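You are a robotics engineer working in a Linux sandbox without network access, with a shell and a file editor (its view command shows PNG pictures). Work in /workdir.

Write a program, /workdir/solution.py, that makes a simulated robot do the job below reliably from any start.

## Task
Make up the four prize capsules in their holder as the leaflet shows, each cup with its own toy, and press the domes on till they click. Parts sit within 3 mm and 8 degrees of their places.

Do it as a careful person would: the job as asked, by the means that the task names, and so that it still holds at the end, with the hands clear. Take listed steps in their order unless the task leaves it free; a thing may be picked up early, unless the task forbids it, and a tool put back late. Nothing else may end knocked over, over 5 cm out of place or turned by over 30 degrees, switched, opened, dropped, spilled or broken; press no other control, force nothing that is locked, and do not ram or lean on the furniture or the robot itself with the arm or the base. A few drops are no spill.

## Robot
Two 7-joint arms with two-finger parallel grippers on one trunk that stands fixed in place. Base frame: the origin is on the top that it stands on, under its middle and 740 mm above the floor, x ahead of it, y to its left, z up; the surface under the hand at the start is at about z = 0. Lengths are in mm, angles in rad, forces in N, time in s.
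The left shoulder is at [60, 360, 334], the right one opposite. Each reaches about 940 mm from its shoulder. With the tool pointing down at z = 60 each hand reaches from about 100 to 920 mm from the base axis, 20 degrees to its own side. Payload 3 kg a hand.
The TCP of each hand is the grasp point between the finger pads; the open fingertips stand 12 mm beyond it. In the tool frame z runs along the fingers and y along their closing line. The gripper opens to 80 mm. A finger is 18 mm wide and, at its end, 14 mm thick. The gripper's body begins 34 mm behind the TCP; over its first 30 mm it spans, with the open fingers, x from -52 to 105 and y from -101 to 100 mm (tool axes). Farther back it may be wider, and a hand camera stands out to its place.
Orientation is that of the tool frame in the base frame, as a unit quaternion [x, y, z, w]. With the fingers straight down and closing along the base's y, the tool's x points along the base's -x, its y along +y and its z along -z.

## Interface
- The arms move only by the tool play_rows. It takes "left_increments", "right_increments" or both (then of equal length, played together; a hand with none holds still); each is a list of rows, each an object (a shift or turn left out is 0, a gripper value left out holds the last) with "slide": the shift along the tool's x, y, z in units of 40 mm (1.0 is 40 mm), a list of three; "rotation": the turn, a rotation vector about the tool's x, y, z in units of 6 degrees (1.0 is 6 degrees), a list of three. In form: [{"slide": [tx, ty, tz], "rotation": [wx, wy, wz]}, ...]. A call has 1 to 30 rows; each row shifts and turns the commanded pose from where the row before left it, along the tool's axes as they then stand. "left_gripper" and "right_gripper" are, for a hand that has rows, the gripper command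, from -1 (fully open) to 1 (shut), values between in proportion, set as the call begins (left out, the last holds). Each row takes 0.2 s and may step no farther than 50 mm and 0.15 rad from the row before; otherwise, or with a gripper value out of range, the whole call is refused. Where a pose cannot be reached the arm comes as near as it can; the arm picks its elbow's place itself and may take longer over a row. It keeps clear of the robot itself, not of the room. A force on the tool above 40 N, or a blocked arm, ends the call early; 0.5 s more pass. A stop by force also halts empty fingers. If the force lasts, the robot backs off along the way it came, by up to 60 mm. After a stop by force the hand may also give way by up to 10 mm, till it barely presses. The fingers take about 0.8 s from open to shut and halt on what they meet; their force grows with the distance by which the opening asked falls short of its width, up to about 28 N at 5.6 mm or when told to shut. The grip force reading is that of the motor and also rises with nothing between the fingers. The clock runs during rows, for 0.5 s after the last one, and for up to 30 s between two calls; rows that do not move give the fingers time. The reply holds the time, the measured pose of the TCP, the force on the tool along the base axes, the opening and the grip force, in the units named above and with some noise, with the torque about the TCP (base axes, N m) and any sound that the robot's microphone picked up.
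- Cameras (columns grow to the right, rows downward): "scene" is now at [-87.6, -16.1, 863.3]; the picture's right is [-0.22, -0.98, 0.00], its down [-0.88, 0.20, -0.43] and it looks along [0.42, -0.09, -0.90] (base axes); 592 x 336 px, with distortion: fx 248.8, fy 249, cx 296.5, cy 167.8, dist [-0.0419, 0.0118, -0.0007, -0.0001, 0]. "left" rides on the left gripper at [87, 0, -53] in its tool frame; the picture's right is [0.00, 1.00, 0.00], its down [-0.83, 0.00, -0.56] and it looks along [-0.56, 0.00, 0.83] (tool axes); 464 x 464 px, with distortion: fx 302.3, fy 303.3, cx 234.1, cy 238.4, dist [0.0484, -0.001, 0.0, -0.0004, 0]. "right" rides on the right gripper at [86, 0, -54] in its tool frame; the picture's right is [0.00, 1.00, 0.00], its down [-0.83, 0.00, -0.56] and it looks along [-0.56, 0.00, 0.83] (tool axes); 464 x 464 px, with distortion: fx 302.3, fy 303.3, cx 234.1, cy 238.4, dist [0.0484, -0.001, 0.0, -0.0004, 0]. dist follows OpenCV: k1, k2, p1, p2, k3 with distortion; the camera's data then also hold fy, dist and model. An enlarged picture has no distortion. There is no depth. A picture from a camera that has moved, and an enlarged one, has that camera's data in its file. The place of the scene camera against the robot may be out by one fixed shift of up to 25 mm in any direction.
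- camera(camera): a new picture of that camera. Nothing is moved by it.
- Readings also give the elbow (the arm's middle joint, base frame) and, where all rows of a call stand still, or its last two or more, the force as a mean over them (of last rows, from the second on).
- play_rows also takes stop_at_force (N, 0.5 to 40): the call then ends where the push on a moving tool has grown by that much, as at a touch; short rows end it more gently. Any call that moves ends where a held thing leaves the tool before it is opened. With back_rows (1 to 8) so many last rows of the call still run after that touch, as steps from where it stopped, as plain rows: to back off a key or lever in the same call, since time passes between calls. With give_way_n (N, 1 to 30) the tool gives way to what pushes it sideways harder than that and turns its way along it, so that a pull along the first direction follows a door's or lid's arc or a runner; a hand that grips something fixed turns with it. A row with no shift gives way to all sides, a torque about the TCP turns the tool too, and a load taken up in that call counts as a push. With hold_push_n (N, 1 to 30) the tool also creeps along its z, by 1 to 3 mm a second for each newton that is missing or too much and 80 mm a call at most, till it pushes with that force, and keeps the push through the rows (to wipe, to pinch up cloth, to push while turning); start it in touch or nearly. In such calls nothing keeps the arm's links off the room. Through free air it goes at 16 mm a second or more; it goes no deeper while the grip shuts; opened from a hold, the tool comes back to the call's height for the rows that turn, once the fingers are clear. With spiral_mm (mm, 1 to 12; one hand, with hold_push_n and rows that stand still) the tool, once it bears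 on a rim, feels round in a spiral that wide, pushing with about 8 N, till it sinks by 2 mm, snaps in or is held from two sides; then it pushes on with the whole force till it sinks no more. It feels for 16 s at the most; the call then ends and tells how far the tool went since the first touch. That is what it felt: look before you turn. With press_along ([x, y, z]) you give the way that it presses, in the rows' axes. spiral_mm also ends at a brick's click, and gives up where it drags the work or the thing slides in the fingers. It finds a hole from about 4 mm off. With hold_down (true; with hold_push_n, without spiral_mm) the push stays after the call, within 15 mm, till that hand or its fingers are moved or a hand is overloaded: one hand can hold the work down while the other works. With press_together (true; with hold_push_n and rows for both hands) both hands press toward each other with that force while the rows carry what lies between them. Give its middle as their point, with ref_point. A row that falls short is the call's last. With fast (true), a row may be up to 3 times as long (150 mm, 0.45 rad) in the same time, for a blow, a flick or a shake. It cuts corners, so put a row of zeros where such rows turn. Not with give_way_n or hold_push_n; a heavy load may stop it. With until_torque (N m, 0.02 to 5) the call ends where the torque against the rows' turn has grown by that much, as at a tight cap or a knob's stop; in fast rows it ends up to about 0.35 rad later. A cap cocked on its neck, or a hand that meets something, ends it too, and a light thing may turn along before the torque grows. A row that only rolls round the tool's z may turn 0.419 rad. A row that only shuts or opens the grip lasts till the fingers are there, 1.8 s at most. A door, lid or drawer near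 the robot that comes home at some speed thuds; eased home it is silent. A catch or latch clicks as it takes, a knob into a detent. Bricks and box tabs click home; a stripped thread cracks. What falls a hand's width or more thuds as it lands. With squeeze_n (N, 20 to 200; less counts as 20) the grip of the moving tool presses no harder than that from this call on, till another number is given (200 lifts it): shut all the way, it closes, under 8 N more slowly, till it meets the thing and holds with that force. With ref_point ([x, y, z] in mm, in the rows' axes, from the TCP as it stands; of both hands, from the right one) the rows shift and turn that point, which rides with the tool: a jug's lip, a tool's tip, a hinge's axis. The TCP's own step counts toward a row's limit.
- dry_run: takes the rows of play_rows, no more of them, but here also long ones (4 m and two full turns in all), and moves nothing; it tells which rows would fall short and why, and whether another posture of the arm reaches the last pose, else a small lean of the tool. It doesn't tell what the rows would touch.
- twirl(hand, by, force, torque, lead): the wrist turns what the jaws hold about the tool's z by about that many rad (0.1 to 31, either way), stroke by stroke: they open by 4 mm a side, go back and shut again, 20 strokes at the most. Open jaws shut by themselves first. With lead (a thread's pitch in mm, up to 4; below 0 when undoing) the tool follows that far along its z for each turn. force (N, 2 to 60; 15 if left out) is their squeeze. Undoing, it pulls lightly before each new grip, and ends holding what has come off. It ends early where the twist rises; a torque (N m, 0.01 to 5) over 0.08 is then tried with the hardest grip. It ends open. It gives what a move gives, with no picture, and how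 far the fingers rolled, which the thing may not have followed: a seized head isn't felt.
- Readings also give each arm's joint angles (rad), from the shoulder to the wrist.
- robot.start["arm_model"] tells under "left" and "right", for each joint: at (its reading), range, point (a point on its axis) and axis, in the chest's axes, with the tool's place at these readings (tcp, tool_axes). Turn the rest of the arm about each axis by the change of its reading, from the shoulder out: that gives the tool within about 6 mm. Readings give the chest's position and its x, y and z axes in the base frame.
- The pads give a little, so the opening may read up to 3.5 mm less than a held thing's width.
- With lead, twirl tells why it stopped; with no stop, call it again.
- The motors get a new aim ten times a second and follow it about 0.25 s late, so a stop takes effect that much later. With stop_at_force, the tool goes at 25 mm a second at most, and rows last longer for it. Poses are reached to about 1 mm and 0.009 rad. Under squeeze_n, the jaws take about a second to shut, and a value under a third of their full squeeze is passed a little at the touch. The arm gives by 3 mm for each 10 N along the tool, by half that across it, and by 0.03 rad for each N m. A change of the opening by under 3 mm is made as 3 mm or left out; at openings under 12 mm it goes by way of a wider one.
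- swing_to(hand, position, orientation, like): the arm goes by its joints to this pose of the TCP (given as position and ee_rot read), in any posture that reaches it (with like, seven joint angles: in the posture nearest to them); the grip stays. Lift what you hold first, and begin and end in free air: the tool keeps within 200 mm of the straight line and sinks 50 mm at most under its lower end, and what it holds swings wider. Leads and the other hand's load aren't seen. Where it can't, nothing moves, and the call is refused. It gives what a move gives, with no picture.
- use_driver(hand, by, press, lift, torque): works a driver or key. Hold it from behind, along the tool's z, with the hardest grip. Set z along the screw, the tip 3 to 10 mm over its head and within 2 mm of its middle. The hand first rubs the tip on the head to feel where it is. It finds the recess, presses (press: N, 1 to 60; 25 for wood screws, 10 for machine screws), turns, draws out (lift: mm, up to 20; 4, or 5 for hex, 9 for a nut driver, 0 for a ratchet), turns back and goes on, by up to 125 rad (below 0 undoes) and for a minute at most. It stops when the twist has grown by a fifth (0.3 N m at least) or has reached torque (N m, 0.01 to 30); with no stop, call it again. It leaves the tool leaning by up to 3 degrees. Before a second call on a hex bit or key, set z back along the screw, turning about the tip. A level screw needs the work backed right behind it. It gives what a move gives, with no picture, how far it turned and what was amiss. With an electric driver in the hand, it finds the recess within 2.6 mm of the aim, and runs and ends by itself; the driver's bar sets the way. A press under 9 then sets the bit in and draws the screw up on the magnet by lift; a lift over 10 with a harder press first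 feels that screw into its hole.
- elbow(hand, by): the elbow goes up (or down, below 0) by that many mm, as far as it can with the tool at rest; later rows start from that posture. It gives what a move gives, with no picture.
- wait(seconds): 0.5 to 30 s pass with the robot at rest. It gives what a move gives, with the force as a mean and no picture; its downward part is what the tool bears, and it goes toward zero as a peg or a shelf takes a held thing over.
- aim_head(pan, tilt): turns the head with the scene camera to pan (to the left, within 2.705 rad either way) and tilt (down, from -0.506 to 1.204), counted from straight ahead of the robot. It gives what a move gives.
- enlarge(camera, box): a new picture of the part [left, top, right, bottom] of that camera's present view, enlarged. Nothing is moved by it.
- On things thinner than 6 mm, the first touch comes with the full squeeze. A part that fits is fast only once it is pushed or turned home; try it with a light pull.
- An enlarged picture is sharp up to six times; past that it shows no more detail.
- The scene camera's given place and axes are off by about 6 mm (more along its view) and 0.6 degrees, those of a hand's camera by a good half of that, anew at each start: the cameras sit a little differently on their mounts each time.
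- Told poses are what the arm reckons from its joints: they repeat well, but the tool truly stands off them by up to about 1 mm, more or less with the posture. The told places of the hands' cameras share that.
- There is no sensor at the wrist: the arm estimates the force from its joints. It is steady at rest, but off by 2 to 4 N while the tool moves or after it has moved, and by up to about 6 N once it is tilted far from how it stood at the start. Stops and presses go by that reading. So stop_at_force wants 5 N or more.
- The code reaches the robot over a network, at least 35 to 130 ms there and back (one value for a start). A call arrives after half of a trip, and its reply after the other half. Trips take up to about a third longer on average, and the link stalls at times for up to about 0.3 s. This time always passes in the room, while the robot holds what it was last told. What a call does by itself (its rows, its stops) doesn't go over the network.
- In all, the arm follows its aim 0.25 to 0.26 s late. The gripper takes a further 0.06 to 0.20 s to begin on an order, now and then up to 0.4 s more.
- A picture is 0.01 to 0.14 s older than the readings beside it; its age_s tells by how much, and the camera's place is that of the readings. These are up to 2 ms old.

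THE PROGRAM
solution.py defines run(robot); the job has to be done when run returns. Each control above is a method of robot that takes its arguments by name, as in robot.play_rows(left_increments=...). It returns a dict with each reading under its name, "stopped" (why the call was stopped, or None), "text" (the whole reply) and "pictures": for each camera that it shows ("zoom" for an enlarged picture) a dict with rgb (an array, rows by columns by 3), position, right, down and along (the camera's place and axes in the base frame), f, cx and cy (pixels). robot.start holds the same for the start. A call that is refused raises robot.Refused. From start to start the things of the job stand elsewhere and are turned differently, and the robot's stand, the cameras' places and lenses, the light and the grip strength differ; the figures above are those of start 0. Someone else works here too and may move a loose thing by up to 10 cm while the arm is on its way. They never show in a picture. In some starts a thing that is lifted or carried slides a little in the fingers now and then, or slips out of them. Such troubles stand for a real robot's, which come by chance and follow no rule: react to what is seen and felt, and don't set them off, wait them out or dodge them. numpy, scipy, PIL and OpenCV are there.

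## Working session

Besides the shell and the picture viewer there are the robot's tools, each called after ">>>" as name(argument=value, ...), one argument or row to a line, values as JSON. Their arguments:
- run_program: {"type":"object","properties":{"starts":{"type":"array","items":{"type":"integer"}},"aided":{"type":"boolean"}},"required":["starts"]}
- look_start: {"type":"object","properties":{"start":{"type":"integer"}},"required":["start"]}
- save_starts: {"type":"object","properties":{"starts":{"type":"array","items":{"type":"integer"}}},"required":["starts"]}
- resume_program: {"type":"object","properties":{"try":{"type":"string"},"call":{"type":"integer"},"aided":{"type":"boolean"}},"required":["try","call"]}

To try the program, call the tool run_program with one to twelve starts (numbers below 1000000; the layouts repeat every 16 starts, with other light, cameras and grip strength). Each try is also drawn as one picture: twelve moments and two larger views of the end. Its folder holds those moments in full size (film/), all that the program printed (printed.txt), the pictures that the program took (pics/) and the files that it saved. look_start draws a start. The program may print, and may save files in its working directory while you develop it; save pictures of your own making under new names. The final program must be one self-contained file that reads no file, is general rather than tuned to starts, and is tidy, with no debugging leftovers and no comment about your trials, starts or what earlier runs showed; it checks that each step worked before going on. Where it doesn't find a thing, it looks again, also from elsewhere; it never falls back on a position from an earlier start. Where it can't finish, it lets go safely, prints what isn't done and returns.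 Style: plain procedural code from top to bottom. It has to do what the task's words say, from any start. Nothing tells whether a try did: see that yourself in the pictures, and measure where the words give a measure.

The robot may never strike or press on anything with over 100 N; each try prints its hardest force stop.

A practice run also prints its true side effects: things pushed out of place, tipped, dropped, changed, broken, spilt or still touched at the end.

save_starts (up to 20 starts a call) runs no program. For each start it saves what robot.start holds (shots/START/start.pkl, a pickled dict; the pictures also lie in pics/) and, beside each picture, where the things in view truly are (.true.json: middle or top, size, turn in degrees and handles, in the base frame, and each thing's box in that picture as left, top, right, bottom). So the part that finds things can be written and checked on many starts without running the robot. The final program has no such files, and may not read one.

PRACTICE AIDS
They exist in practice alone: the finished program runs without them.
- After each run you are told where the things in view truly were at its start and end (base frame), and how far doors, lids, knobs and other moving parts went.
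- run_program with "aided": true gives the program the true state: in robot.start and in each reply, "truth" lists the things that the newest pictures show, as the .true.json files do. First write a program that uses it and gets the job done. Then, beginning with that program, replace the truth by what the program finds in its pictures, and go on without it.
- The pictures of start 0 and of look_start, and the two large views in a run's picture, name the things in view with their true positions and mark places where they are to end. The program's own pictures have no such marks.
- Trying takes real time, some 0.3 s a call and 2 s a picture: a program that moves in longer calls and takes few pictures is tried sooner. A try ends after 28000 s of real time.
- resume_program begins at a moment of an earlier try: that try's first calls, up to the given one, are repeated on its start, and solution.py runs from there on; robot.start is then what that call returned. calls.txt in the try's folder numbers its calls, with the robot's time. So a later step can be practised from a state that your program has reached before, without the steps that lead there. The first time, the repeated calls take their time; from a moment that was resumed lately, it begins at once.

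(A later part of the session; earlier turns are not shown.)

```bash
cd /workdir && ls && wc -l src/* && cat src/10_head.py src/20_kin.py src/30_move.py
```

```text
__pycache__
ba.py
build.sh
dev_calls.py
devlib.py
dv.py
e10.py
e11.py
e12.py
e13.py
e14.py
e15.py
e16.py
e17.py
e18.py
e19.py
e2.py
e20.py
e21.py
e22.py
e23.py
e24.py
e25.py
e26.py
e27.py
e3.py
e4.py
e5.py
e6.py
e7.py
e8.py
e9.py
ed.py
fin.py
fix2_left.npy
fix2_right.npy
fix_left.npy
fix_right.npy
held.pkl
mk.sh
mont.py
o1.txt
o2.txt
p.py
pics
prof.py
prof2.py
prof3.py
runs
sh.sh
shots
sm.py
solution.py
src
src_bak40
src_bak49
start0
t_a.py
t_all.py
t_band.py
t_cal.py
t_col.py
t_err.py
t_err2.py
t_eye.py
t_face.py
t_find.py
t_h2.py
t_h3.py
t_h4.py
t_hard.py
t_held.py
t_hid.py
t_kin.py
t_kin2.py
t_lean.py
t_map.py
t_mos.py
t_near.py
t_near2.py
t_probe.py
t_probe2.py
t_prof.py
t_r2.py
t_reach.py
t_ref.py
t_route.py
t_sh.py
t_sight.py
t_sw.py
t_thru.py
t_toy.py
t_x.py
tab.py
tmp.png
tmp_tail.py
tr.sh
under.pkl
v_.py
vis.py
   95 src/10_head.py
  214 src/20_kin.py
  177 src/30_move.py
  123 src/40_see.py
  137 src/50_find.py
  201 src/55_measure.py
  134 src/60_survey.py
  457 src/70_handle.py
  110 src/80_job.py
   66 src/dev_trace.py
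 1714 total
"""Make up four prize capsules in their holder as the leaflet shows.

The head camera finds the parts and reads the leaflet. Each hand's camera is calibrated on the
holder and then measures every part before the grip, in the grip and in its place.
Lengths are in mm and angles in rad, in the base frame unless a name says otherwise.
"""
from collections import namedtuple
from itertools import permutations, product

import cv2
import numpy as np
from scipy import ndimage
from scipy.optimize import least_squares, linear_sum_assignment
from scipy.spatial.transform import Rotation

HANDS = ("left", "right")
UP = np.array([0.0, 0.0, 1.0])
TURNS = np.radians(np.arange(-180, 180, 15))
LEANS = ((0.15, 2), (0.3, 3), (0.42, 4), (0.54, 5), (0.42, 10), (0.42, 16))    # with how far the TCP stays short
TIP = 12.0                  # the fingertips stand this far beyond the TCP

TABLE = np.array([112.0, 135.0, 150.0])     # colour of the table's top in white light
SHEET = (420, 297)                          # width and height of the leaflet
SHEET_LEAN = 0.47                           # how far it leans back
PITCH = 80.0                                # from seat to seat
FLOOR = 12.0                                # height of a seat's floor
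RIM = 38.0                                  # height of a seated cup's rim
OFF, ASKEW = 1.3, np.radians(4)             # how far off and askew a part may be left

# Pale round bands: radius, height over the thing's foot, half width, half height, and the sides
# (-1 inner, 1 outer) that show as edges.
BANDS = {"seat": (29.75, 21.3, 1.75, 0.0, (-1, 1)),
         "cup": (21.7, 26.0, 0.5, 0.0, (-1,)),
         "dome": (26.35, 1.5, 0.05, 1.45, (-1, 1))}

CUPS = ("pink cup", "blue cup", "orange cup", "purple cup")
TOYS = ("doll", "cat", "chick", "frog")
HUES = {"pink cup": (338, 15), "blue cup": (220, 16), "orange cup": (21, 13), "purple cup": (268, 22),
        "doll": (2, 13), "chick": (48, 14), "frog": (118, 38)}      # middle and spread in degrees

# Each kind of part: its radius and height, the level of its foot in the holder, the TCP's height over
# its foot in the grip, the fingers' opening there, and by how much that may differ.
Size = namedtuple("Size", "radius height level grip width play")
SIZES = {"cup": Size(26, 26, FLOOR, 24.0, 49.0, 4.5), "dome": Size(26.5, 32, 34.0, 13.5, 48.5, 4.5),
         "doll": Size(13, 31, 16.0, 34.5, 20.0, 4.5), "cat": Size(12, 35, 16.0, 35.0, 21.5, 4.5),
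         "chick": Size(13, 32, 16.0, 35.0, 18.0, 4.5), "frog": Size(13, 31, 16.0, 31.3, 23.0, 4.5),
         "toppled": Size(17, 26, 0.0, 20.0, 27.0, 10.0), "upturned": Size(26, 32, 0.0, 31.5, 48.0, 9.0)}

# A toy's eyes: half their distance, their height, and how far they lie before its axis.
EYES = {"doll": (3.76, 21.5, 12.8), "cat": (4.69, 25.4, 10.6), "chick": (4.21, 26.7, 7.8), "frog": (5.94, 29.7, 7.4)}

# A toy's rough shape: its radius at the foot, at each further fifth of its height, and at the top.
PROFILES = {"doll": (8.5, 12.8, 13.3, 12.6, 10.9, 5.5), "cat": (10, 12.3, 12.4, 11, 10.5, 3),
            "chick": (9, 12.9, 13.2, 10.5, 10.3, 4), "frog": (11.7, 13, 13, 12.8, 9.5, 8.5)}
LYING = {"doll": 1.83, "cat": 1.6, "chick": 1.87, "frog": 1.62}     # how far it has tipped when it lies

# The opening at which fingers just over the cup's rim centre a toy without squeezing it.
NUDGE_GAPS = {"doll": 22.0, "cat": 23.5, "chick": 20.0, "frog": 22.5}

now = {}                    # the robot, its newest readings and its arm models
world = {}                  # what has been found: holder, leaflet, parts, camera corrections


class Stuck(Exception):
    """A step can't be done."""


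def wrap(angle):
    return (angle + np.pi) % (2 * np.pi) - np.pi


def heading(angle):
    return np.array([np.cos(angle), np.sin(angle)])


def bearing(vector):
    return np.arctan2(vector[1], vector[0])


def at(xy, z):
    return np.array([xy[0], xy[1], z], float)


def apart(a, b):
    """Distance of two points as seen from above."""
    return float(np.hypot(a[0] - b[0], a[1] - b[1]))


def kind_of(name):
    return name.split()[-1]


def other(hand):
    return HANDS[1 - HANDS.index(hand)]


# ---------------------------------------------------------------- the arms' geometry

def pointing_down(yaw, lean=0.0):
    """Tool orientation with the fingers down, or leaning forward, and the hand's camera looking along `yaw`."""
    return Rotation.from_euler("z", yaw) * Rotation.from_euler("y", np.pi - lean)


def read_arm_models(start):
    chest, axes = np.array(start["chest position"]), np.array(start["chest axes"])
    for hand in HANDS:
        model = start["arm_model"][hand]
        now[hand] = {"at": np.array(model["at"]), "range": np.array(model["range"]),
                     "point": chest + np.array(model["point"]) @ axes,
                     "axis": np.array(model["axis"]) @ axes,
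                     "tcp": chest + np.array(model["tcp"]) @ axes,
                     "tool": (np.array(model["tool_axes"]) @ axes).T, "load": 0.0}


def shoulder(hand):
    return now[hand]["point"][1]


def joints(hand):
    return np.array(now[hand + "_joint angles"])


def position(hand):
    return np.array(now[hand + "_position"])


def orientation(hand):
    return Rotation.from_quat(now[hand + "_ee_rot"])


def yaw_of(hand):
    return bearing(-orientation(hand).as_matrix()[:, 0])


def forward(hand, postures):
    """For each posture: its joints' points and axes, the TCP and the tool's axes."""
    arm, postures = now[hand], np.atleast_2d(postures)
    turn, shift = np.tile(np.eye(3), (len(postures), 1, 1)), np.zeros((len(postures), 3))
    points, axes = [], []
    for point, axis, angles in zip(arm["point"], arm["axis"], (postures - arm["at"]).T):
        points.append(turn @ point + shift)
        axes.append(turn @ axis)
        turn = turn @ Rotation.from_rotvec(angles[:, None] * axis).as_matrix()
        shift = points[-1] - turn @ point
    return np.stack(points, 1), np.stack(axes, 1), turn @ arm["tcp"] + shift, turn @ arm["tool"]


def reach_down(hand, seeds, target, slant=(0, 0), upright=300.0, rounds=30):
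    """Bend each seed, its forearm roll kept, till the tool points down at `target`.

    `slant` is the level part of the fingers' direction; `upright` weighs it against the TCP's place.
    """
    postures, free = np.array(seeds, float), [0, 1, 2, 3, 5]
    for _ in range(rounds):
        points, axes, tcp, tool = forward(hand, postures)
        error = np.hstack([target - tcp, upright * (slant - tool[:, :2, 2])])
        slope = np.concatenate([np.cross(axes, tcp[:, None] - points),
                                upright * np.cross(axes, tool[:, None, :, 2])[..., :2]], 2)[:, free]
        normal = slope @ slope.transpose(0, 2, 1) + 100 * np.eye(5)
        step = np.linalg.solve(normal, slope @ error[..., None])[..., 0]
        postures[:, free] += step / np.maximum(1, np.abs(step).max(1) / 0.3)[:, None]
    return postures, (np.linalg.norm(error, axis=1) < 1.5) & (tool[:, 2, 2] < 0)


def rolled_to(hand, postures, yaws):
    """The postures with the last joint set so that the hand has these yaws."""
    postures = np.array(postures, float)
    _, axes, _, tool = forward(hand, postures)
    behind = -(heading(yaws).T[..., None] * tool[:, :2]).sum(1)
    turn = bearing(behind.T) * np.sign((axes[:, 6] * tool[:, :, 2]).sum(1))
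    middle = now[hand]["range"][6].mean()
    postures[:, 6] = middle + wrap(postures[:, 6] + turn - middle)
    return postures


def joint_margin(hand, postures):
    limits = now[hand]["range"]
    return np.minimum(postures - limits[:, 0], limits[:, 1] - postures)


def plain_posture(hand, direction):
    """Elbow up and wrist straight, with the arm turned to `direction`."""
    return np.array([direction * np.sign(now[hand]["axis"][0][2]), 0.2, 0, 2.3, 0, 0.64, 0])


def parked_posture(hand, facing):
    """The hand high at its own side, and the shoulder leaning away from `facing`, narrow side on."""
    aside = 0.45 * np.sign(shoulder(hand)[1])
    sense = np.sign(now[hand]["axis"][0][2])
    turn = wrap(aside - facing)
    return np.array([sense * facing, -0.25, sense * turn, 1.85 + 0.25 * np.cos(turn), 0, 1.29, 0])


# ---------------------------------------------------------------- clearance

MAST = np.vstack([[0, 0, -20, 56], np.linspace([0, 0, 20, 35], [0, 0, 80, 35], 4),
                  np.linspace([-5, 0, 110, 30], [-110, 0, 860, 36], 24)])
PALM = ([[0, y, z, 31] for y in (-74, -37, 0, 37, 74) for z in (-64, -90)]
        + [[-32, 0, -66, 26], [87, 0, -56, 24], [55, 0, -80, 18], [0, 0, -135, 45]])


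def hand_balls(tcp, tool, gap, load=0.0):
    """Balls (x, y, z, radius) that cover the hand and a load that hangs so far below the TCP."""
    fingers = [[x, side * (gap / 2 + out), z, radius] for side in (-1, 1)
               for x, out, z, radius in ((-3, 7, 4, 8), (3, 7, 4, 8), (0, 15, -18, 14))]
    balls = np.array(fingers + PALM + [[0, 0, load - 26, 26]] * bool(load), float)
    middles = tcp[:, None] + balls[:, :3] @ tool.transpose(0, 2, 1)
    return np.concatenate([middles, np.broadcast_to(balls[:, 3:], (len(tcp), len(balls), 1))], 2)


def arm_balls(hand, postures):
    """Balls that cover the arm's stand, with room to spare, its upper arm and its forearm, for each posture."""
    points, axes, tcp, tool = forward(hand, postures)
    top, elbow, wrist = points[:, 1], points[:, 3], points[:, 5]
    foot, bulge = top * [1, 1, 0], -np.sign(shoulder(hand)[1]) * axes[:, 5]
    back = axes[:, 4] * np.sign(((elbow - wrist) * axes[:, 4]).sum(1))[:, None]
    stand = [(foot + 20 * UP, foot + 100 * UP, 103), (foot + 150 * UP, top, 84),
             (top - 80 * axes[:, 1], top + 80 * axes[:, 1], 79)]
    upper = [(top, points[:, 2], 60), (elbow - 58 * axes[:, 3], elbow + 58 * axes[:, 3], 55),
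             (wrist + 50 * bulge + 180 * back, elbow, 52)]
    lower = [(wrist, wrist + 80 * bulge, 52), (wrist + 95 * bulge + 50 * back, wrist + 75 * bulge + 150 * back, 25),
             (tcp - 245 * tool[:, :, 2], tcp - 160 * tool[:, :, 2], 46)]

    def strung(rods):
        return np.stack([np.column_stack([a + share * (b - a), np.full(len(a), radius)])
                         for a, b, radius in rods for share in np.linspace(0, 1, 5)], 1)

    return strung(stand), strung(upper), strung(lower)


def outer_balls(hand, postures, gap, load=0.0):
    """Balls that cover the forearm and the hand, for each posture."""
    return np.concatenate([arm_balls(hand, postures)[2], hand_balls(*forward(hand, postures)[2:], gap, load)], 1)


def between(balls, others):
    """The least gap between two sets of balls, for each pose."""
    middles = np.linalg.norm(balls[:, :, None, :3] - others[:, None, :, :3], axis=3)
    return (middles - balls[:, :, None, 3] - others[:, None, :, 3]).min((1, 2))


def robot_clearance(hand, postures, idle_posture):
    """How far the arm stays from the mast, its own stand and the other arm."""
    stand, upper, lower = arm_balls(hand, postures)
    palm = hand_balls(*forward(hand, postures)[2:], 80)
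    idle = np.concatenate([*arm_balls(other(hand), idle_posture), MAST[None],
                           hand_balls(*forward(other(hand), idle_posture)[2:], 80)], 1)
    return np.minimum(between(np.concatenate([upper, lower, palm], 1), idle),
                      between(np.concatenate([lower, palm], 1), stand))


def leaflet_clearance(balls):
    if "leaflet" not in world:
        return np.full(len(balls), np.inf)
    foot, across, upward = world["leaflet"]
    offset = balls[..., :3] - foot
    outside = np.maximum.reduce([offset @ np.cross(across, upward), offset[..., 2] - SHEET[1] * upward[2],
                                 np.abs(offset @ across) - SHEET[0] / 2])
    return (outside - balls[..., 3]).min(1)


def post_clearance(balls, posts):
    """How far the balls stay from upright cylinders (x, y, radius, height)."""
    if not len(posts):
        return np.full(len(balls), np.inf)
    posts = np.array(posts, float)
    beside = np.linalg.norm(balls[:, :, None, :2] - posts[:, :2], axis=3) - posts[:, 2]
    above = balls[:, :, None, 2] - posts[:, 3]
    return (np.hypot(np.maximum(beside, 0), np.maximum(above, 0)) - balls[:, :, None, 3]).min((1, 2))


def ways_to(hand, spot, low, high, yaws, gap, posts, lean=0.0):
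    """Ways for a hand to come down on `spot` from TCP height `high` to `low`, best first.

    A hand that leans takes only one yaw.
    """
    direction = bearing(spot - shoulder(hand)[:2])
    seeds = [plain_posture(hand, direction) + [-swivel, 0, swivel, 0, roll, 0, 0]
             for roll in (0, -0.6, 0.6, -1.2, 1.2, -1.7, 1.7, -2.1, 2.1, -2.5, 2.5, -2.7, 2.7)
             for swivel in (0, -0.7, 0.7)]
    slant = np.sin(lean) * heading(yaws[0])
    tops, top_ok = reach_down(hand, seeds, at(spot, high), slant)
    bottoms, bottom_ok = reach_down(hand, tops, at(spot, low), slant)
    margin = np.minimum(joint_margin(hand, tops), joint_margin(hand, bottoms))[:, :6].min(1)
    elbow = np.minimum(forward(hand, tops)[0][:, 3, 2], forward(hand, bottoms)[0][:, 3, 2])
    cost = (np.abs(tops[:, 4]) + 0.3 * np.abs(tops[:, 2]) + 2 * np.abs(tops - bottoms).max(1)
            + 12 * np.maximum(0, 0.2 - margin) + 3 * np.maximum(0, 0.2 - tops[:, 5])
            + 2 * np.maximum(0, 1.1 - tops[:, 3]))
    usable = np.flatnonzero(top_ok & bottom_ok & (margin > 0.03) & (elbow > 350))
    kept = []
    for index in usable[np.argsort(cost[usable])]:
        if len(kept) < 10 and all(np.abs(tops[index] - tops[k]).max() > 0.2 for k in kept):
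            kept.append(index)
    facing = bearing(spot - shoulder(other(hand))[:2])
    idle = parked_posture(other(hand), facing)
    ways = []
    for index in kept:
        top, bottom = (rolled_to(hand, np.tile(q[index], (len(yaws), 1)), yaws) for q in (tops, bottoms))
        roll = np.minimum(joint_margin(hand, top), joint_margin(hand, bottom))[:, 6]
        own = np.minimum(robot_clearance(hand, top, idle), robot_clearance(hand, bottom, idle))
        balls = outer_balls(hand, bottom, gap)
        sheet, things = leaflet_clearance(balls), post_clearance(balls, posts)
        total = (cost[index] + 3 * np.maximum(0, 0.6 - roll) + 0.08 * np.maximum(0, 30 - own)
                 + 0.05 * np.maximum(0, 40 - sheet) + 0.25 * np.maximum(0, 10 - things))
        fits = (roll > 0.15) & (np.abs(top[:, 6] - bottom[:, 6]) < 2) & (own > 2) & (sheet > 5) & (things > 0)
        fits &= ((balls[..., 2] - balls[..., 3] > 4) | (balls[..., 3] < 16)).all(1)     # only fingers near the table
        ways += [{"hand": hand, "target": at(spot, high), "yaw": yaws[k], "lean": lean, "short": 0, "posture": top[k],
                  "facing": facing, "cost": total[k], "own": own[k]} for k in np.flatnonzero(fits)]
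    return sorted(ways, key=lambda way: way["cost"])

# ---------------------------------------------------------------- moving

def take_aim_from_readings(hand):
    now[hand]["aim"] = (position(hand), orientation(hand))


def call(name, **arguments):
    """Use one of the robot's controls and keep its readings."""
    reply = getattr(now["robot"], name)(**arguments)
    now.update({key: value for key, value in reply.items() if key != "pictures"})
    now["clicks"] += "snap" in reply["text"] or "click" in reply["text"]
    if reply["stopped"]:
        trace("STOPPED", name, reply["stopped"])
        for hand in HANDS:
            take_aim_from_readings(hand)
    return reply


def rows_between(start, end, pace):
    """Rows along the straight line between two poses, none longer than `pace`."""
    shift, turn = end[0] - start[0], (start[1].inv() * end[1]).as_rotvec()
    count = int(np.ceil(max(np.linalg.norm(shift) / pace, np.linalg.norm(turn) / 0.14, 1e-6)))
    return [{"slide": ((start[1] * Rotation.from_rotvec(turn * k / count)).inv().apply(shift) / count / 40).tolist(),
             "rotation": (turn / count / np.radians(6)).tolist()} for k in range(count)]


def move(hand, *targets, turn=None, pace=25.0, **options):
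    """Go through the targets in straight lines. Tells whether the hand got to the last."""
    pose, rows = now[hand]["aim"], []
    for target in targets:
        goal = (np.array(target, float), pose[1] if turn is None else turn)
        rows += rows_between(pose, goal, pace)
        pose = goal
    for first in range(0, len(rows), 29):
        reply = call("play_rows", **{hand + "_increments": rows[first:first + 29] + [{}]}, **options)
        if reply["stopped"] or "out of reach" in reply["text"]:
            take_aim_from_readings(hand)
            return False
    now[hand]["aim"] = (0.65 * pose[0] + 0.35 * position(hand), pose[1])
    return True


def sink(hand, depth, **options):
    """Go straight down by so much, or up, whatever bears on the hand. Tells whether it wasn't stopped."""
    place, turn = now[hand]["aim"]
    going = move(hand, place - depth * UP, **options)
    if going:
        now[hand]["aim"] = (place - depth * UP, turn)
    return going


def set_fingers(hand, gap, **options):
    call("play_rows", **{hand + "_increments": [{}] * 7, hand + "_gripper": max(1 - gap / 40, -1)}, **options)
    return now[hand + "_finger_gap"]


def clearances(hand, postures):
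    """For each posture: the gaps to the robot, to the leaflet and to what stands on the table."""
    balls = outer_balls(hand, postures, 80, now[hand]["load"])
    return np.column_stack([robot_clearance(hand, postures, joints(other(hand))), leaflet_clearance(balls),
                            post_clearance(balls, skyline())])


def swing_margin(hand, start, end, needed):
    """By how much a swing between two postures beats the needed gaps, keeps near its chord and keeps a load upright."""
    postures = np.linspace(start, end, 14)
    _, _, tcp, tool = forward(hand, postures)
    stray = np.linalg.norm(tcp - np.linspace(tcp[0], tcp[-1], 14), axis=1).max()
    sag = tcp[[0, -1], 2].min() - tcp[:, 2].min()
    tilts = np.arccos(np.clip(-tool[:, 2, 2], -1, 1)) * bool(now[hand]["load"])
    upright = max(0.52, tilts[0] + 0.1, tilts[-1] + 0.1) - tilts.max()
    return min((clearances(hand, postures) - needed).min(), 160 - stray, 40 - sag, 100 * upright)


def swing(hand, posture, target=None, turn=None):
    """One swing by the joints to a posture. Tells whether the robot took it."""
    _, _, tcp, tool = forward(hand, posture)
    target = tcp[0] if target is None else target
    turn = Rotation.from_matrix(tool[0]) if turn is None else turn
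    try:
        reply = call("swing_to", hand=hand, position=target.tolist(), orientation=turn.as_quat().tolist(),
                     like=posture.tolist())
    except now["robot"].Refused as refusal:
        trace("refused", refusal)
        return False
    trace("swing", hand, np.round(target), np.round(posture, 2), joints(hand), reply["stopped"])
    if reply["stopped"] or np.linalg.norm(position(hand) - target) > 4:
        take_aim_from_readings(hand)
        return False
    now[hand]["aim"] = (target, turn)
    return True


def halfway_postures(hand, start, end, needed):
    """Clear postures about midway between two others, and how far out of the way each is."""
    ends, seed = forward(hand, [start, end])[2], (start + end) / 2
    outward = at(heading(bearing(ends.mean(0) - shoulder(hand))), 0)
    offsets = np.array([out * outward + rise * UP for rise in (4, 25, 80, 170) for out in (0, 50, -70, 130, -170)])
    postures = reach_down(hand, np.tile(seed, (len(offsets), 1)), ends.mean(0) + offsets,
                          upright=40 if now[hand]["load"] else 2, rounds=8)[0]
    postures = np.clip(postures, *(now[hand]["range"] + [0.03, -0.03]).T)
    clear = (clearances(hand, postures) - needed).min(1) > 0
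    return postures[clear], np.linalg.norm(offsets[clear] * [0.5, 0.5, 1], axis=1)


def route(hand, start, end, needed, splits=3):
    """The postures to swing through, as few and as low as leave the way clear; None if there are none."""
    if swing_margin(hand, start, end, needed) > 0:
        return [end]
    if not splits:
        return None
    middles, detours = halfway_postures(hand, start, end, needed)
    scores = [min(swing_margin(hand, start, middle, needed), swing_margin(hand, middle, end, needed), 0)
              - 0.15 * detour for middle, detour in zip(middles, detours)]
    for index in np.argsort(scores)[::-1][:2]:
        first = route(hand, start, middles[index], needed, splits - 1)
        second = first and route(hand, middles[index], end, needed, splits - 1)
        if second:
            return first + second
    return None


def open_postures(hand, ends):
    """Plain postures ahead of the shoulder, from which most others can be reached."""
    side, top = np.sign(shoulder(hand)[1]), shoulder(hand)
    directions = [side * np.clip(side * bearing(tcp - top), -0.8, 0.5) for tcp in forward(hand, ends)[2]]
    return [reach_down(hand, [plain_posture(hand, direction)], at(top[:2] + reach * heading(direction), height))[0][0]
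            for reach, height in ((370, 170), (440, 380)) for direction in directions + [0.4 * side]]


def find_route(hand, start, end):
    """A route between two postures, direct or else by way of a plain posture; None if there is none."""
    needed = np.minimum(clearances(hand, [start, end]).min(0) - [3, 3, 4], [12, 30, 15])
    stops = route(hand, start, end, needed)
    for hub in [] if stops else open_postures(hand, [start, end]):
        first = route(hand, start, hub, needed)
        second = first and route(hand, hub, end, needed)
        if second:
            return first + second
    return stops


def in_stages(hand, start, end):
    """The postures along a swing at which to pause: with a load, the forearm may roll only a little in each."""
    return np.linspace(start, end, 2 + int(abs(end[4] - start[4]) / 0.45) * bool(now[hand]["load"]))[1:]


def travel(hand, posture, target=None, turn=None):
    """Swing along a clear route to a posture. Tells whether the hand got there."""
    stops = find_route(hand, joints(hand), posture)
    if not stops:
        trace("route None")
        return False
    stops = [stage for start, end in zip([joints(hand)] + stops, stops) for stage in in_stages(hand, start, end)]
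    trace("route", len(stops))
    return all(swing(hand, via) for via in stops[:-1]) and swing(hand, posture, target, turn)


def park(hand, facing):
    posture = parked_posture(hand, facing)
    return np.abs(joints(hand) - posture).max() < 0.25 or travel(hand, posture)


def take_way(way):
    """Get the other arm out of the way, and bring the hand to the way's target in its posture."""
    hand = way["hand"]
    idle = joints(other(hand))
    in_the_way = position(other(hand))[2] < 300 or robot_clearance(hand, way["posture"], idle)[0] < min(60, way["own"])
    return ((not in_the_way or park(other(hand), way["facing"]))
            and travel(hand, way["posture"], way["target"], pointing_down(way["yaw"], way["lean"])))


def take_nearest(ways):
    """Take one of these ways that is good and near the arm's posture. Gives it, or None."""
    ways = sorted(ways, key=lambda way: way["cost"] + 0.3 * np.abs(way["posture"] - joints(way["hand"])).max())
    return next((way for way in ways[:21:3] if take_way(way)), None)
```

```bash
cd /workdir && cat src/40_see.py src/50_find.py
```

```text
# ---------------------------------------------------------------- pictures

def view_of(picture, camera):
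    """A picture with its camera's told place and axes (right, down, along as columns)."""
    left, _, right = np.linalg.svd(np.column_stack([picture["right"], picture["down"], picture["along"]]))
    return {"camera": camera, "rgb": picture["rgb"].astype(np.float32), "f": picture["f"],
            "centre": np.array([picture["cx"], picture["cy"]]), "size": np.array(picture["rgb"].shape[1::-1]),
            "told": (np.array(picture["position"], float), left @ right)}


def note_mount(hand, picture):
    """Keep a hand camera's data, with its place and axes in the tool's frame."""
    view, tool = view_of(picture, hand), orientation(hand).as_matrix()
    now[hand]["mount"] = dict(view, told=((view["told"][0] - position(hand)) @ tool, tool.T @ view["told"][1]))


def standing(camera):
    """A camera's data as it stands now. A hand's camera is placed by the hand's own pose."""
    if camera == "scene":
        return now["head view"]
    view, tool = now[camera]["mount"], orientation(camera).as_matrix()
    return dict(view, told=(position(camera) + tool @ view["told"][0], tool @ view["told"][1]))


def look(camera, point=None, width=None):
    """A new picture without distortion: all that the camera sees, or so many mm of it round a point."""
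    view = standing(camera)
    size = view["size"]
    middle = half = size / 2
    if point is not None:
        place, axes = camera_pose(view)
        half = half * np.clip(width * view["f"] / ((point - place) @ axes[:, 2]) / size[0], 1 / 6, 1)
        middle = np.clip(project(view, point), half, size - half)
    picture = call("enlarge", camera=camera, box=[round(edge) for edge in (*(middle - half), *(middle + half))])
    return dict(view_of(picture["pictures"]["zoom"], camera), told=standing(camera)["told"])


def camera_pose(view):
    """The camera's place and axes, with the correction found for its mount."""
    (place, axes), fix = view["told"], world.get(view["camera"] + " fix", np.zeros(6))
    return place + axes @ fix[:3], axes @ Rotation.from_rotvec(fix[3:]).as_matrix()


def project(view, points):
    place, axes = camera_pose(view)
    local = (points - place) @ axes
    return view["centre"] + view["f"] * local[..., :2] / np.maximum(local[..., 2:], 1e-3)


def unproject(view, pixels, z):
    """Where the rays through these pixels meet the level z."""
    place, axes = camera_pose(view)
    flat = (np.asarray(pixels, float) - view["centre"]) / view["f"]
    rays = np.concatenate([flat, np.ones(flat.shape[:-1] + (1,))], -1) @ axes.T
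    return place + rays * ((z - place[2]) / rays[..., 2])[..., None]


def sample(view, points, image=None):
    """The picture's values at these points (rows by columns by 3); NaN outside it."""
    pixels = project(view, points).astype(np.float32)
    return cv2.remap(view["rgb"] if image is None else image, pixels[..., 0], pixels[..., 1], cv2.INTER_LINEAR,
                     borderValue=(np.nan,) * 3)


def level_grid(middle, half_size, step, z):
    """Points of a level patch, laid out as the robot sees them: x up the rows, y to the left."""
    xs, ys = (middle[k] - step * np.arange(-round(half_size[k] / step), round(half_size[k] / step) + 1) for k in (0, 1))
    return np.stack(np.broadcast_arrays(xs[:, None], ys, z), -1)


def against_table(patch, step):
    """A level patch with its light evened out, so that the bare table has its own colour all over."""
    logs = np.log(patch + 4)
    coarse = np.nan_to_num(logs[::4, ::4])
    seen, blue = coarse[..., 0] > 0, coarse[..., 2] - coarse[..., 0]
    usual = np.median(coarse[seen & (np.abs(blue - np.percentile(blue[seen], 88)) < 0.08)], 0)
    ground = usual
    for reach in (0.4, 0.25, 0.12):
        bare = (np.ptp(coarse - ground, axis=2) < 0.12) & (np.abs(coarse - ground).max(2) < reach)
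        total = cv2.GaussianBlur(np.dstack([(coarse - usual) * bare[..., None], bare]).astype(np.float32), (0, 0), 12 / step)
        ground = usual + total[..., :3] / (total[..., 3:] + 0.01)
    return np.exp(logs - cv2.resize(ground, patch.shape[1::-1])) * TABLE


def hue_saturation_value(rgb):
    hsv = cv2.cvtColor(np.nan_to_num(rgb).astype(np.float32), cv2.COLOR_RGB2HSV)
    return hsv[..., 0], hsv[..., 1], hsv[..., 2]


def likeness(name, rgb):
    """From 0 to 1: how well each pixel of a balanced picture has the colour of that cup or toy."""
    hue, saturation, value = hue_saturation_value(rgb)
    if name == "cat":
        return np.clip((0.22 - saturation) / 0.06, 0, 1) * np.clip((value - 150) / 30, 0, 1)
    middle, spread = HUES[name]
    least = 0.36 if name == "blue cup" else 0.22
    off = np.abs((hue - middle + 180) % 360 - 180) / spread
    return np.clip(2.5 - 2 * off, 0, 1) * np.clip((saturation - least) / 0.1, 0, 1)


def ring_mean(image, inner, outer, step, sector=None):
    """The mean of a level patch over a ring, or a sixth of it, round each of its points."""
    size = int(outer / step) + 1
    x, y = np.mgrid[-size:size + 1, -size:size + 1] * step
    radius = np.hypot(x, y)
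    kernel = np.clip((outer - radius) / step + 0.5, 0, 1) - (inner > 0) * np.clip((inner - radius) / step + 0.5, 0, 1)
    if sector is not None:
        kernel *= np.abs(wrap(np.arctan2(y, x) - sector * np.pi / 3)) < np.pi / 6
    return cv2.filter2D(image.astype(np.float32), -1, kernel / kernel.sum(), borderType=cv2.BORDER_CONSTANT)


def peak(score):
    return np.unravel_index(np.argmax(score), score.shape)


def mosaic(views, grid, step):
    """The views' pictures of a level patch, joined and balanced."""
    joined = np.full(grid.shape, np.nan, np.float32)
    for view in views:
        patch = sample(view, grid)
        joined = np.where(np.isnan(patch), joined, patch)
    return against_table(joined, step)

# ---------------------------------------------------------------- finding things

def seats_of(holder):
    """The middles of the four seats, from the robot's left to its right."""
    return holder[:2] + np.outer([1.5, 0.5, -0.5, -1.5], PITCH * heading(holder[2] + np.pi / 2))


def find_holder(views, middle, half_size):
    """The holder's place and turn as these views show it, by its four pale rings; or None.

    A camera that is nearer or farther than told shows the row of rings to another scale.
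    """
    step = 1.5
    grid = level_grid(middle, half_size, step, BANDS["seat"][1])
    patch = mosaic(views, grid, step)
    _, saturation, value = hue_saturation_value(patch)
    grey = ring_mean((saturation < 0.14) & (value > 110), 0, 33, step)
    votes = ring_mean(value, 27.5, 32, step) - (ring_mean(value, 22, 26, step) + ring_mean(value, 33, 36, step)) / 2
    votes = np.clip(votes, 0, 40) * np.clip(2 * grey - 1, 0, 1)
    best = (3.0, None)
    for turn, scale in product(np.radians(np.arange(-20, 21)), np.arange(0.92, 1.09, 0.02)):
        shifted = [cv2.warpAffine(votes, np.array([[1, 0, y / step], [0, 1, x / step]]), votes.shape[::-1])
                   for x, y in scale * seats_of(np.array([0, 0, turn]))]
        score = (np.mean(shifted, 0) + np.min(shifted, 0)) / 2
        if score.max() > best[0]:
            best = (score.max(), np.append(grid[peak(score)][:2], turn))
    trace("holder", best)
    return best[1]


def find_leaflet(views, holder):
    """The middle of the leaflet's lower edge, and the ways across and up its sheet; or None."""
    step = 2.0
    grid = level_grid(holder[:2] + [215, 0], (135, 400), step, 0.0)
    _, saturation, value = hue_saturation_value(mosaic(views, grid, step))
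    paper = ndimage.binary_opening((saturation < 0.2) & (value > 135), iterations=1)
    paper = ndimage.binary_opening(ndimage.binary_fill_holes(ndimage.binary_closing(paper, iterations=2)), iterations=9)
    labels, count = ndimage.label(paper)
    if not count:
        return None
    sheet = grid[labels == np.argmax(np.bincount(labels.ravel())[1:]) + 1][:, :2]
    turns = np.radians(np.arange(-30, 30.1, 0.25))
    depths = sheet @ heading(turns)
    turn = turns[np.argmax((depths < np.percentile(depths, 0.3, axis=0) + 8).sum(0))]
    back, across = heading(turn), heading(turn - np.pi / 2)
    edge = np.percentile(sheet @ back, 0.3)
    width = (sheet @ across)[sheet @ back < edge + 25]
    trace("leaflet width", np.ptp(width))
    if abs(np.ptp(width) - SHEET[0]) > 60:
        return None
    foot = edge * back + (width.min() + width.max()) / 2 * across
    return at(foot, 0), at(across, 0), at(np.sin(SHEET_LEAN) * back, np.cos(SHEET_LEAN))


def read_leaflet(leaflet):
    """The cup and the toy for each seat, from the leaflet's view from above; or None."""
    foot, across, upward = leaflet
    middle, step, pitch = foot + 135 * across + 66 * upward, 0.5, 27.1
    rights, ups = np.meshgrid(np.arange(-72, 72, step), np.arange(35, -35, -step))
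    patch = sample(look("scene", middle, 170), middle + rights[..., None] * across + ups[..., None] * upward)
    value = np.nan_to_num(patch).max(2)
    patch = 300 * (np.nan_to_num(patch) / np.median(patch[value > np.percentile(value, 60)], 0)) ** 1.7

    def at_the_seats(image):
        return np.array([np.roll(image, round((1.5 - seat) * pitch / step), 1) for seat in range(4)])

    row, column = peak(at_the_seats(ring_mean(np.minimum(hue_saturation_value(patch)[1], 0.4), 0, 9, step)).sum(0))
    plan = []
    for names, inner, outer in ((CUPS, 5, 7.5), (TOYS, 0, 3)):
        scores = np.array([at_the_seats(ring_mean(likeness(name, patch), inner, outer, step))[:, row, column]
                           for name in names]).T
        seats, chosen = linear_sum_assignment(scores, maximize=True)
        trace("leaflet", scores[seats, chosen], np.sort(scores, None)[-5])
        if np.sort(scores[seats, chosen])[1] < 0.15:
            return None
        plan.append([names[index] for index in chosen])
    return plan


def over_holder(points, margin=0.0):
    """Whether these points lie over the holder's plate, or within `margin` of it."""
    holder = world["holder"]
    offsets = np.abs((points[..., :2] - holder[:2]) @ heading(holder[2] + np.array([0, np.pi / 2])))
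    return (offsets < np.add([35, 182], margin)).all(-1)


def shown_at(grid, eye):
    """The points through which `eye` sees the open table, and those through which it sees the holder or its load."""
    def passing(level):
        return (grid + (eye - grid) * (level - grid[..., 2:]) / (eye[2] - grid[..., 2:]))[..., :2]

    foot, across, _ = world["leaflet"]
    table = ((grid - foot) @ np.cross(UP, across) < -15) | (np.abs((grid - foot) @ across) > SHEET[0] / 2 + 45)
    holder = over_holder(passing(0), 4) | over_holder(passing(FLOOR), 4)
    for level, (spot, radius) in product((0, FLOOR), ((shoulder("left"), 105), (shoulder("right"), 105), (0 * UP, 60))):
        table &= np.linalg.norm(passing(level) - spot[:2], axis=2) > radius
    for seat, top in zip(seats_of(world["holder"]), world["tops"]):
        for level in np.linspace(20, top, 4):
            holder |= np.linalg.norm(passing(level) - seat, axis=2) < 36
    return table & ~holder, holder


def dome_scores(patch, step):
    """How much less blue than its surroundings on all sides the table is within a dome's width."""
    change = np.nan_to_num(np.log(patch / TABLE), nan=9)
    plain = ndimage.binary_erosion((np.abs(change).max(2) < 0.4) & (np.ptp(change, axis=2) < 0.2), iterations=2)
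    paler = np.clip(change[..., 0] - change[..., 2], -0.02, 0.12) * plain
    share = ring_mean(plain, 0, 20, step)
    inside = ring_mean(paler, 0, 20, step) / np.maximum(share, 0.75)
    shares = np.array([ring_mean(plain, 32, 42, step, sector) for sector in range(6)])
    around = np.array([ring_mean(paler, 32, 42, step, sector) for sector in range(6)]) / np.maximum(shares, 0.1)
    around = np.sort(np.where(shares > 0.4, around, 0), axis=0)[-2:].mean(0)
    return (inside - around) * ((shares > 0.6).sum(0) >= 3) * (share > 0.6)


def find_parts(views, middle, half_size):
    """The parts that these views show on the table, and cups also on the holder: (score, name, place) for each."""
    step = 1.5
    grid = level_grid(middle, half_size, step, 15.0)
    patch = mosaic(views, grid, step)
    clear, holder = shown_at(grid, camera_pose(views[0])[0])
    hue, saturation, _ = hue_saturation_value(patch)
    table = (np.abs(hue - 204) < 16) & (saturation > 0.13) & (saturation < 0.36)
    found = []
    for name in CUPS + TOYS:
        radius, also = (26, holder) if name in CUPS else (12, False)
        like = likeness(name, patch)
        score = ring_mean(like, 0, radius, step) - ring_mean(like * (0.7 + 0.8 * clear), radius + 9, radius + 17, step)
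        score *= (clear | also) * np.clip(ring_mean(table | also, radius + 9, radius + 20, step) / 0.2 - 1.5, 0, 1)
        found.append((score.max(), name, grid[peak(score)][:2]))
    score = 13 * dome_scores(patch, step) * clear
    for _ in range(6):
        spot = grid[peak(score)][:2]
        found.append((score.max(), "dome", spot))
        score[np.linalg.norm(grid[..., :2] - spot, axis=2) < 48] = 0
    return found
```

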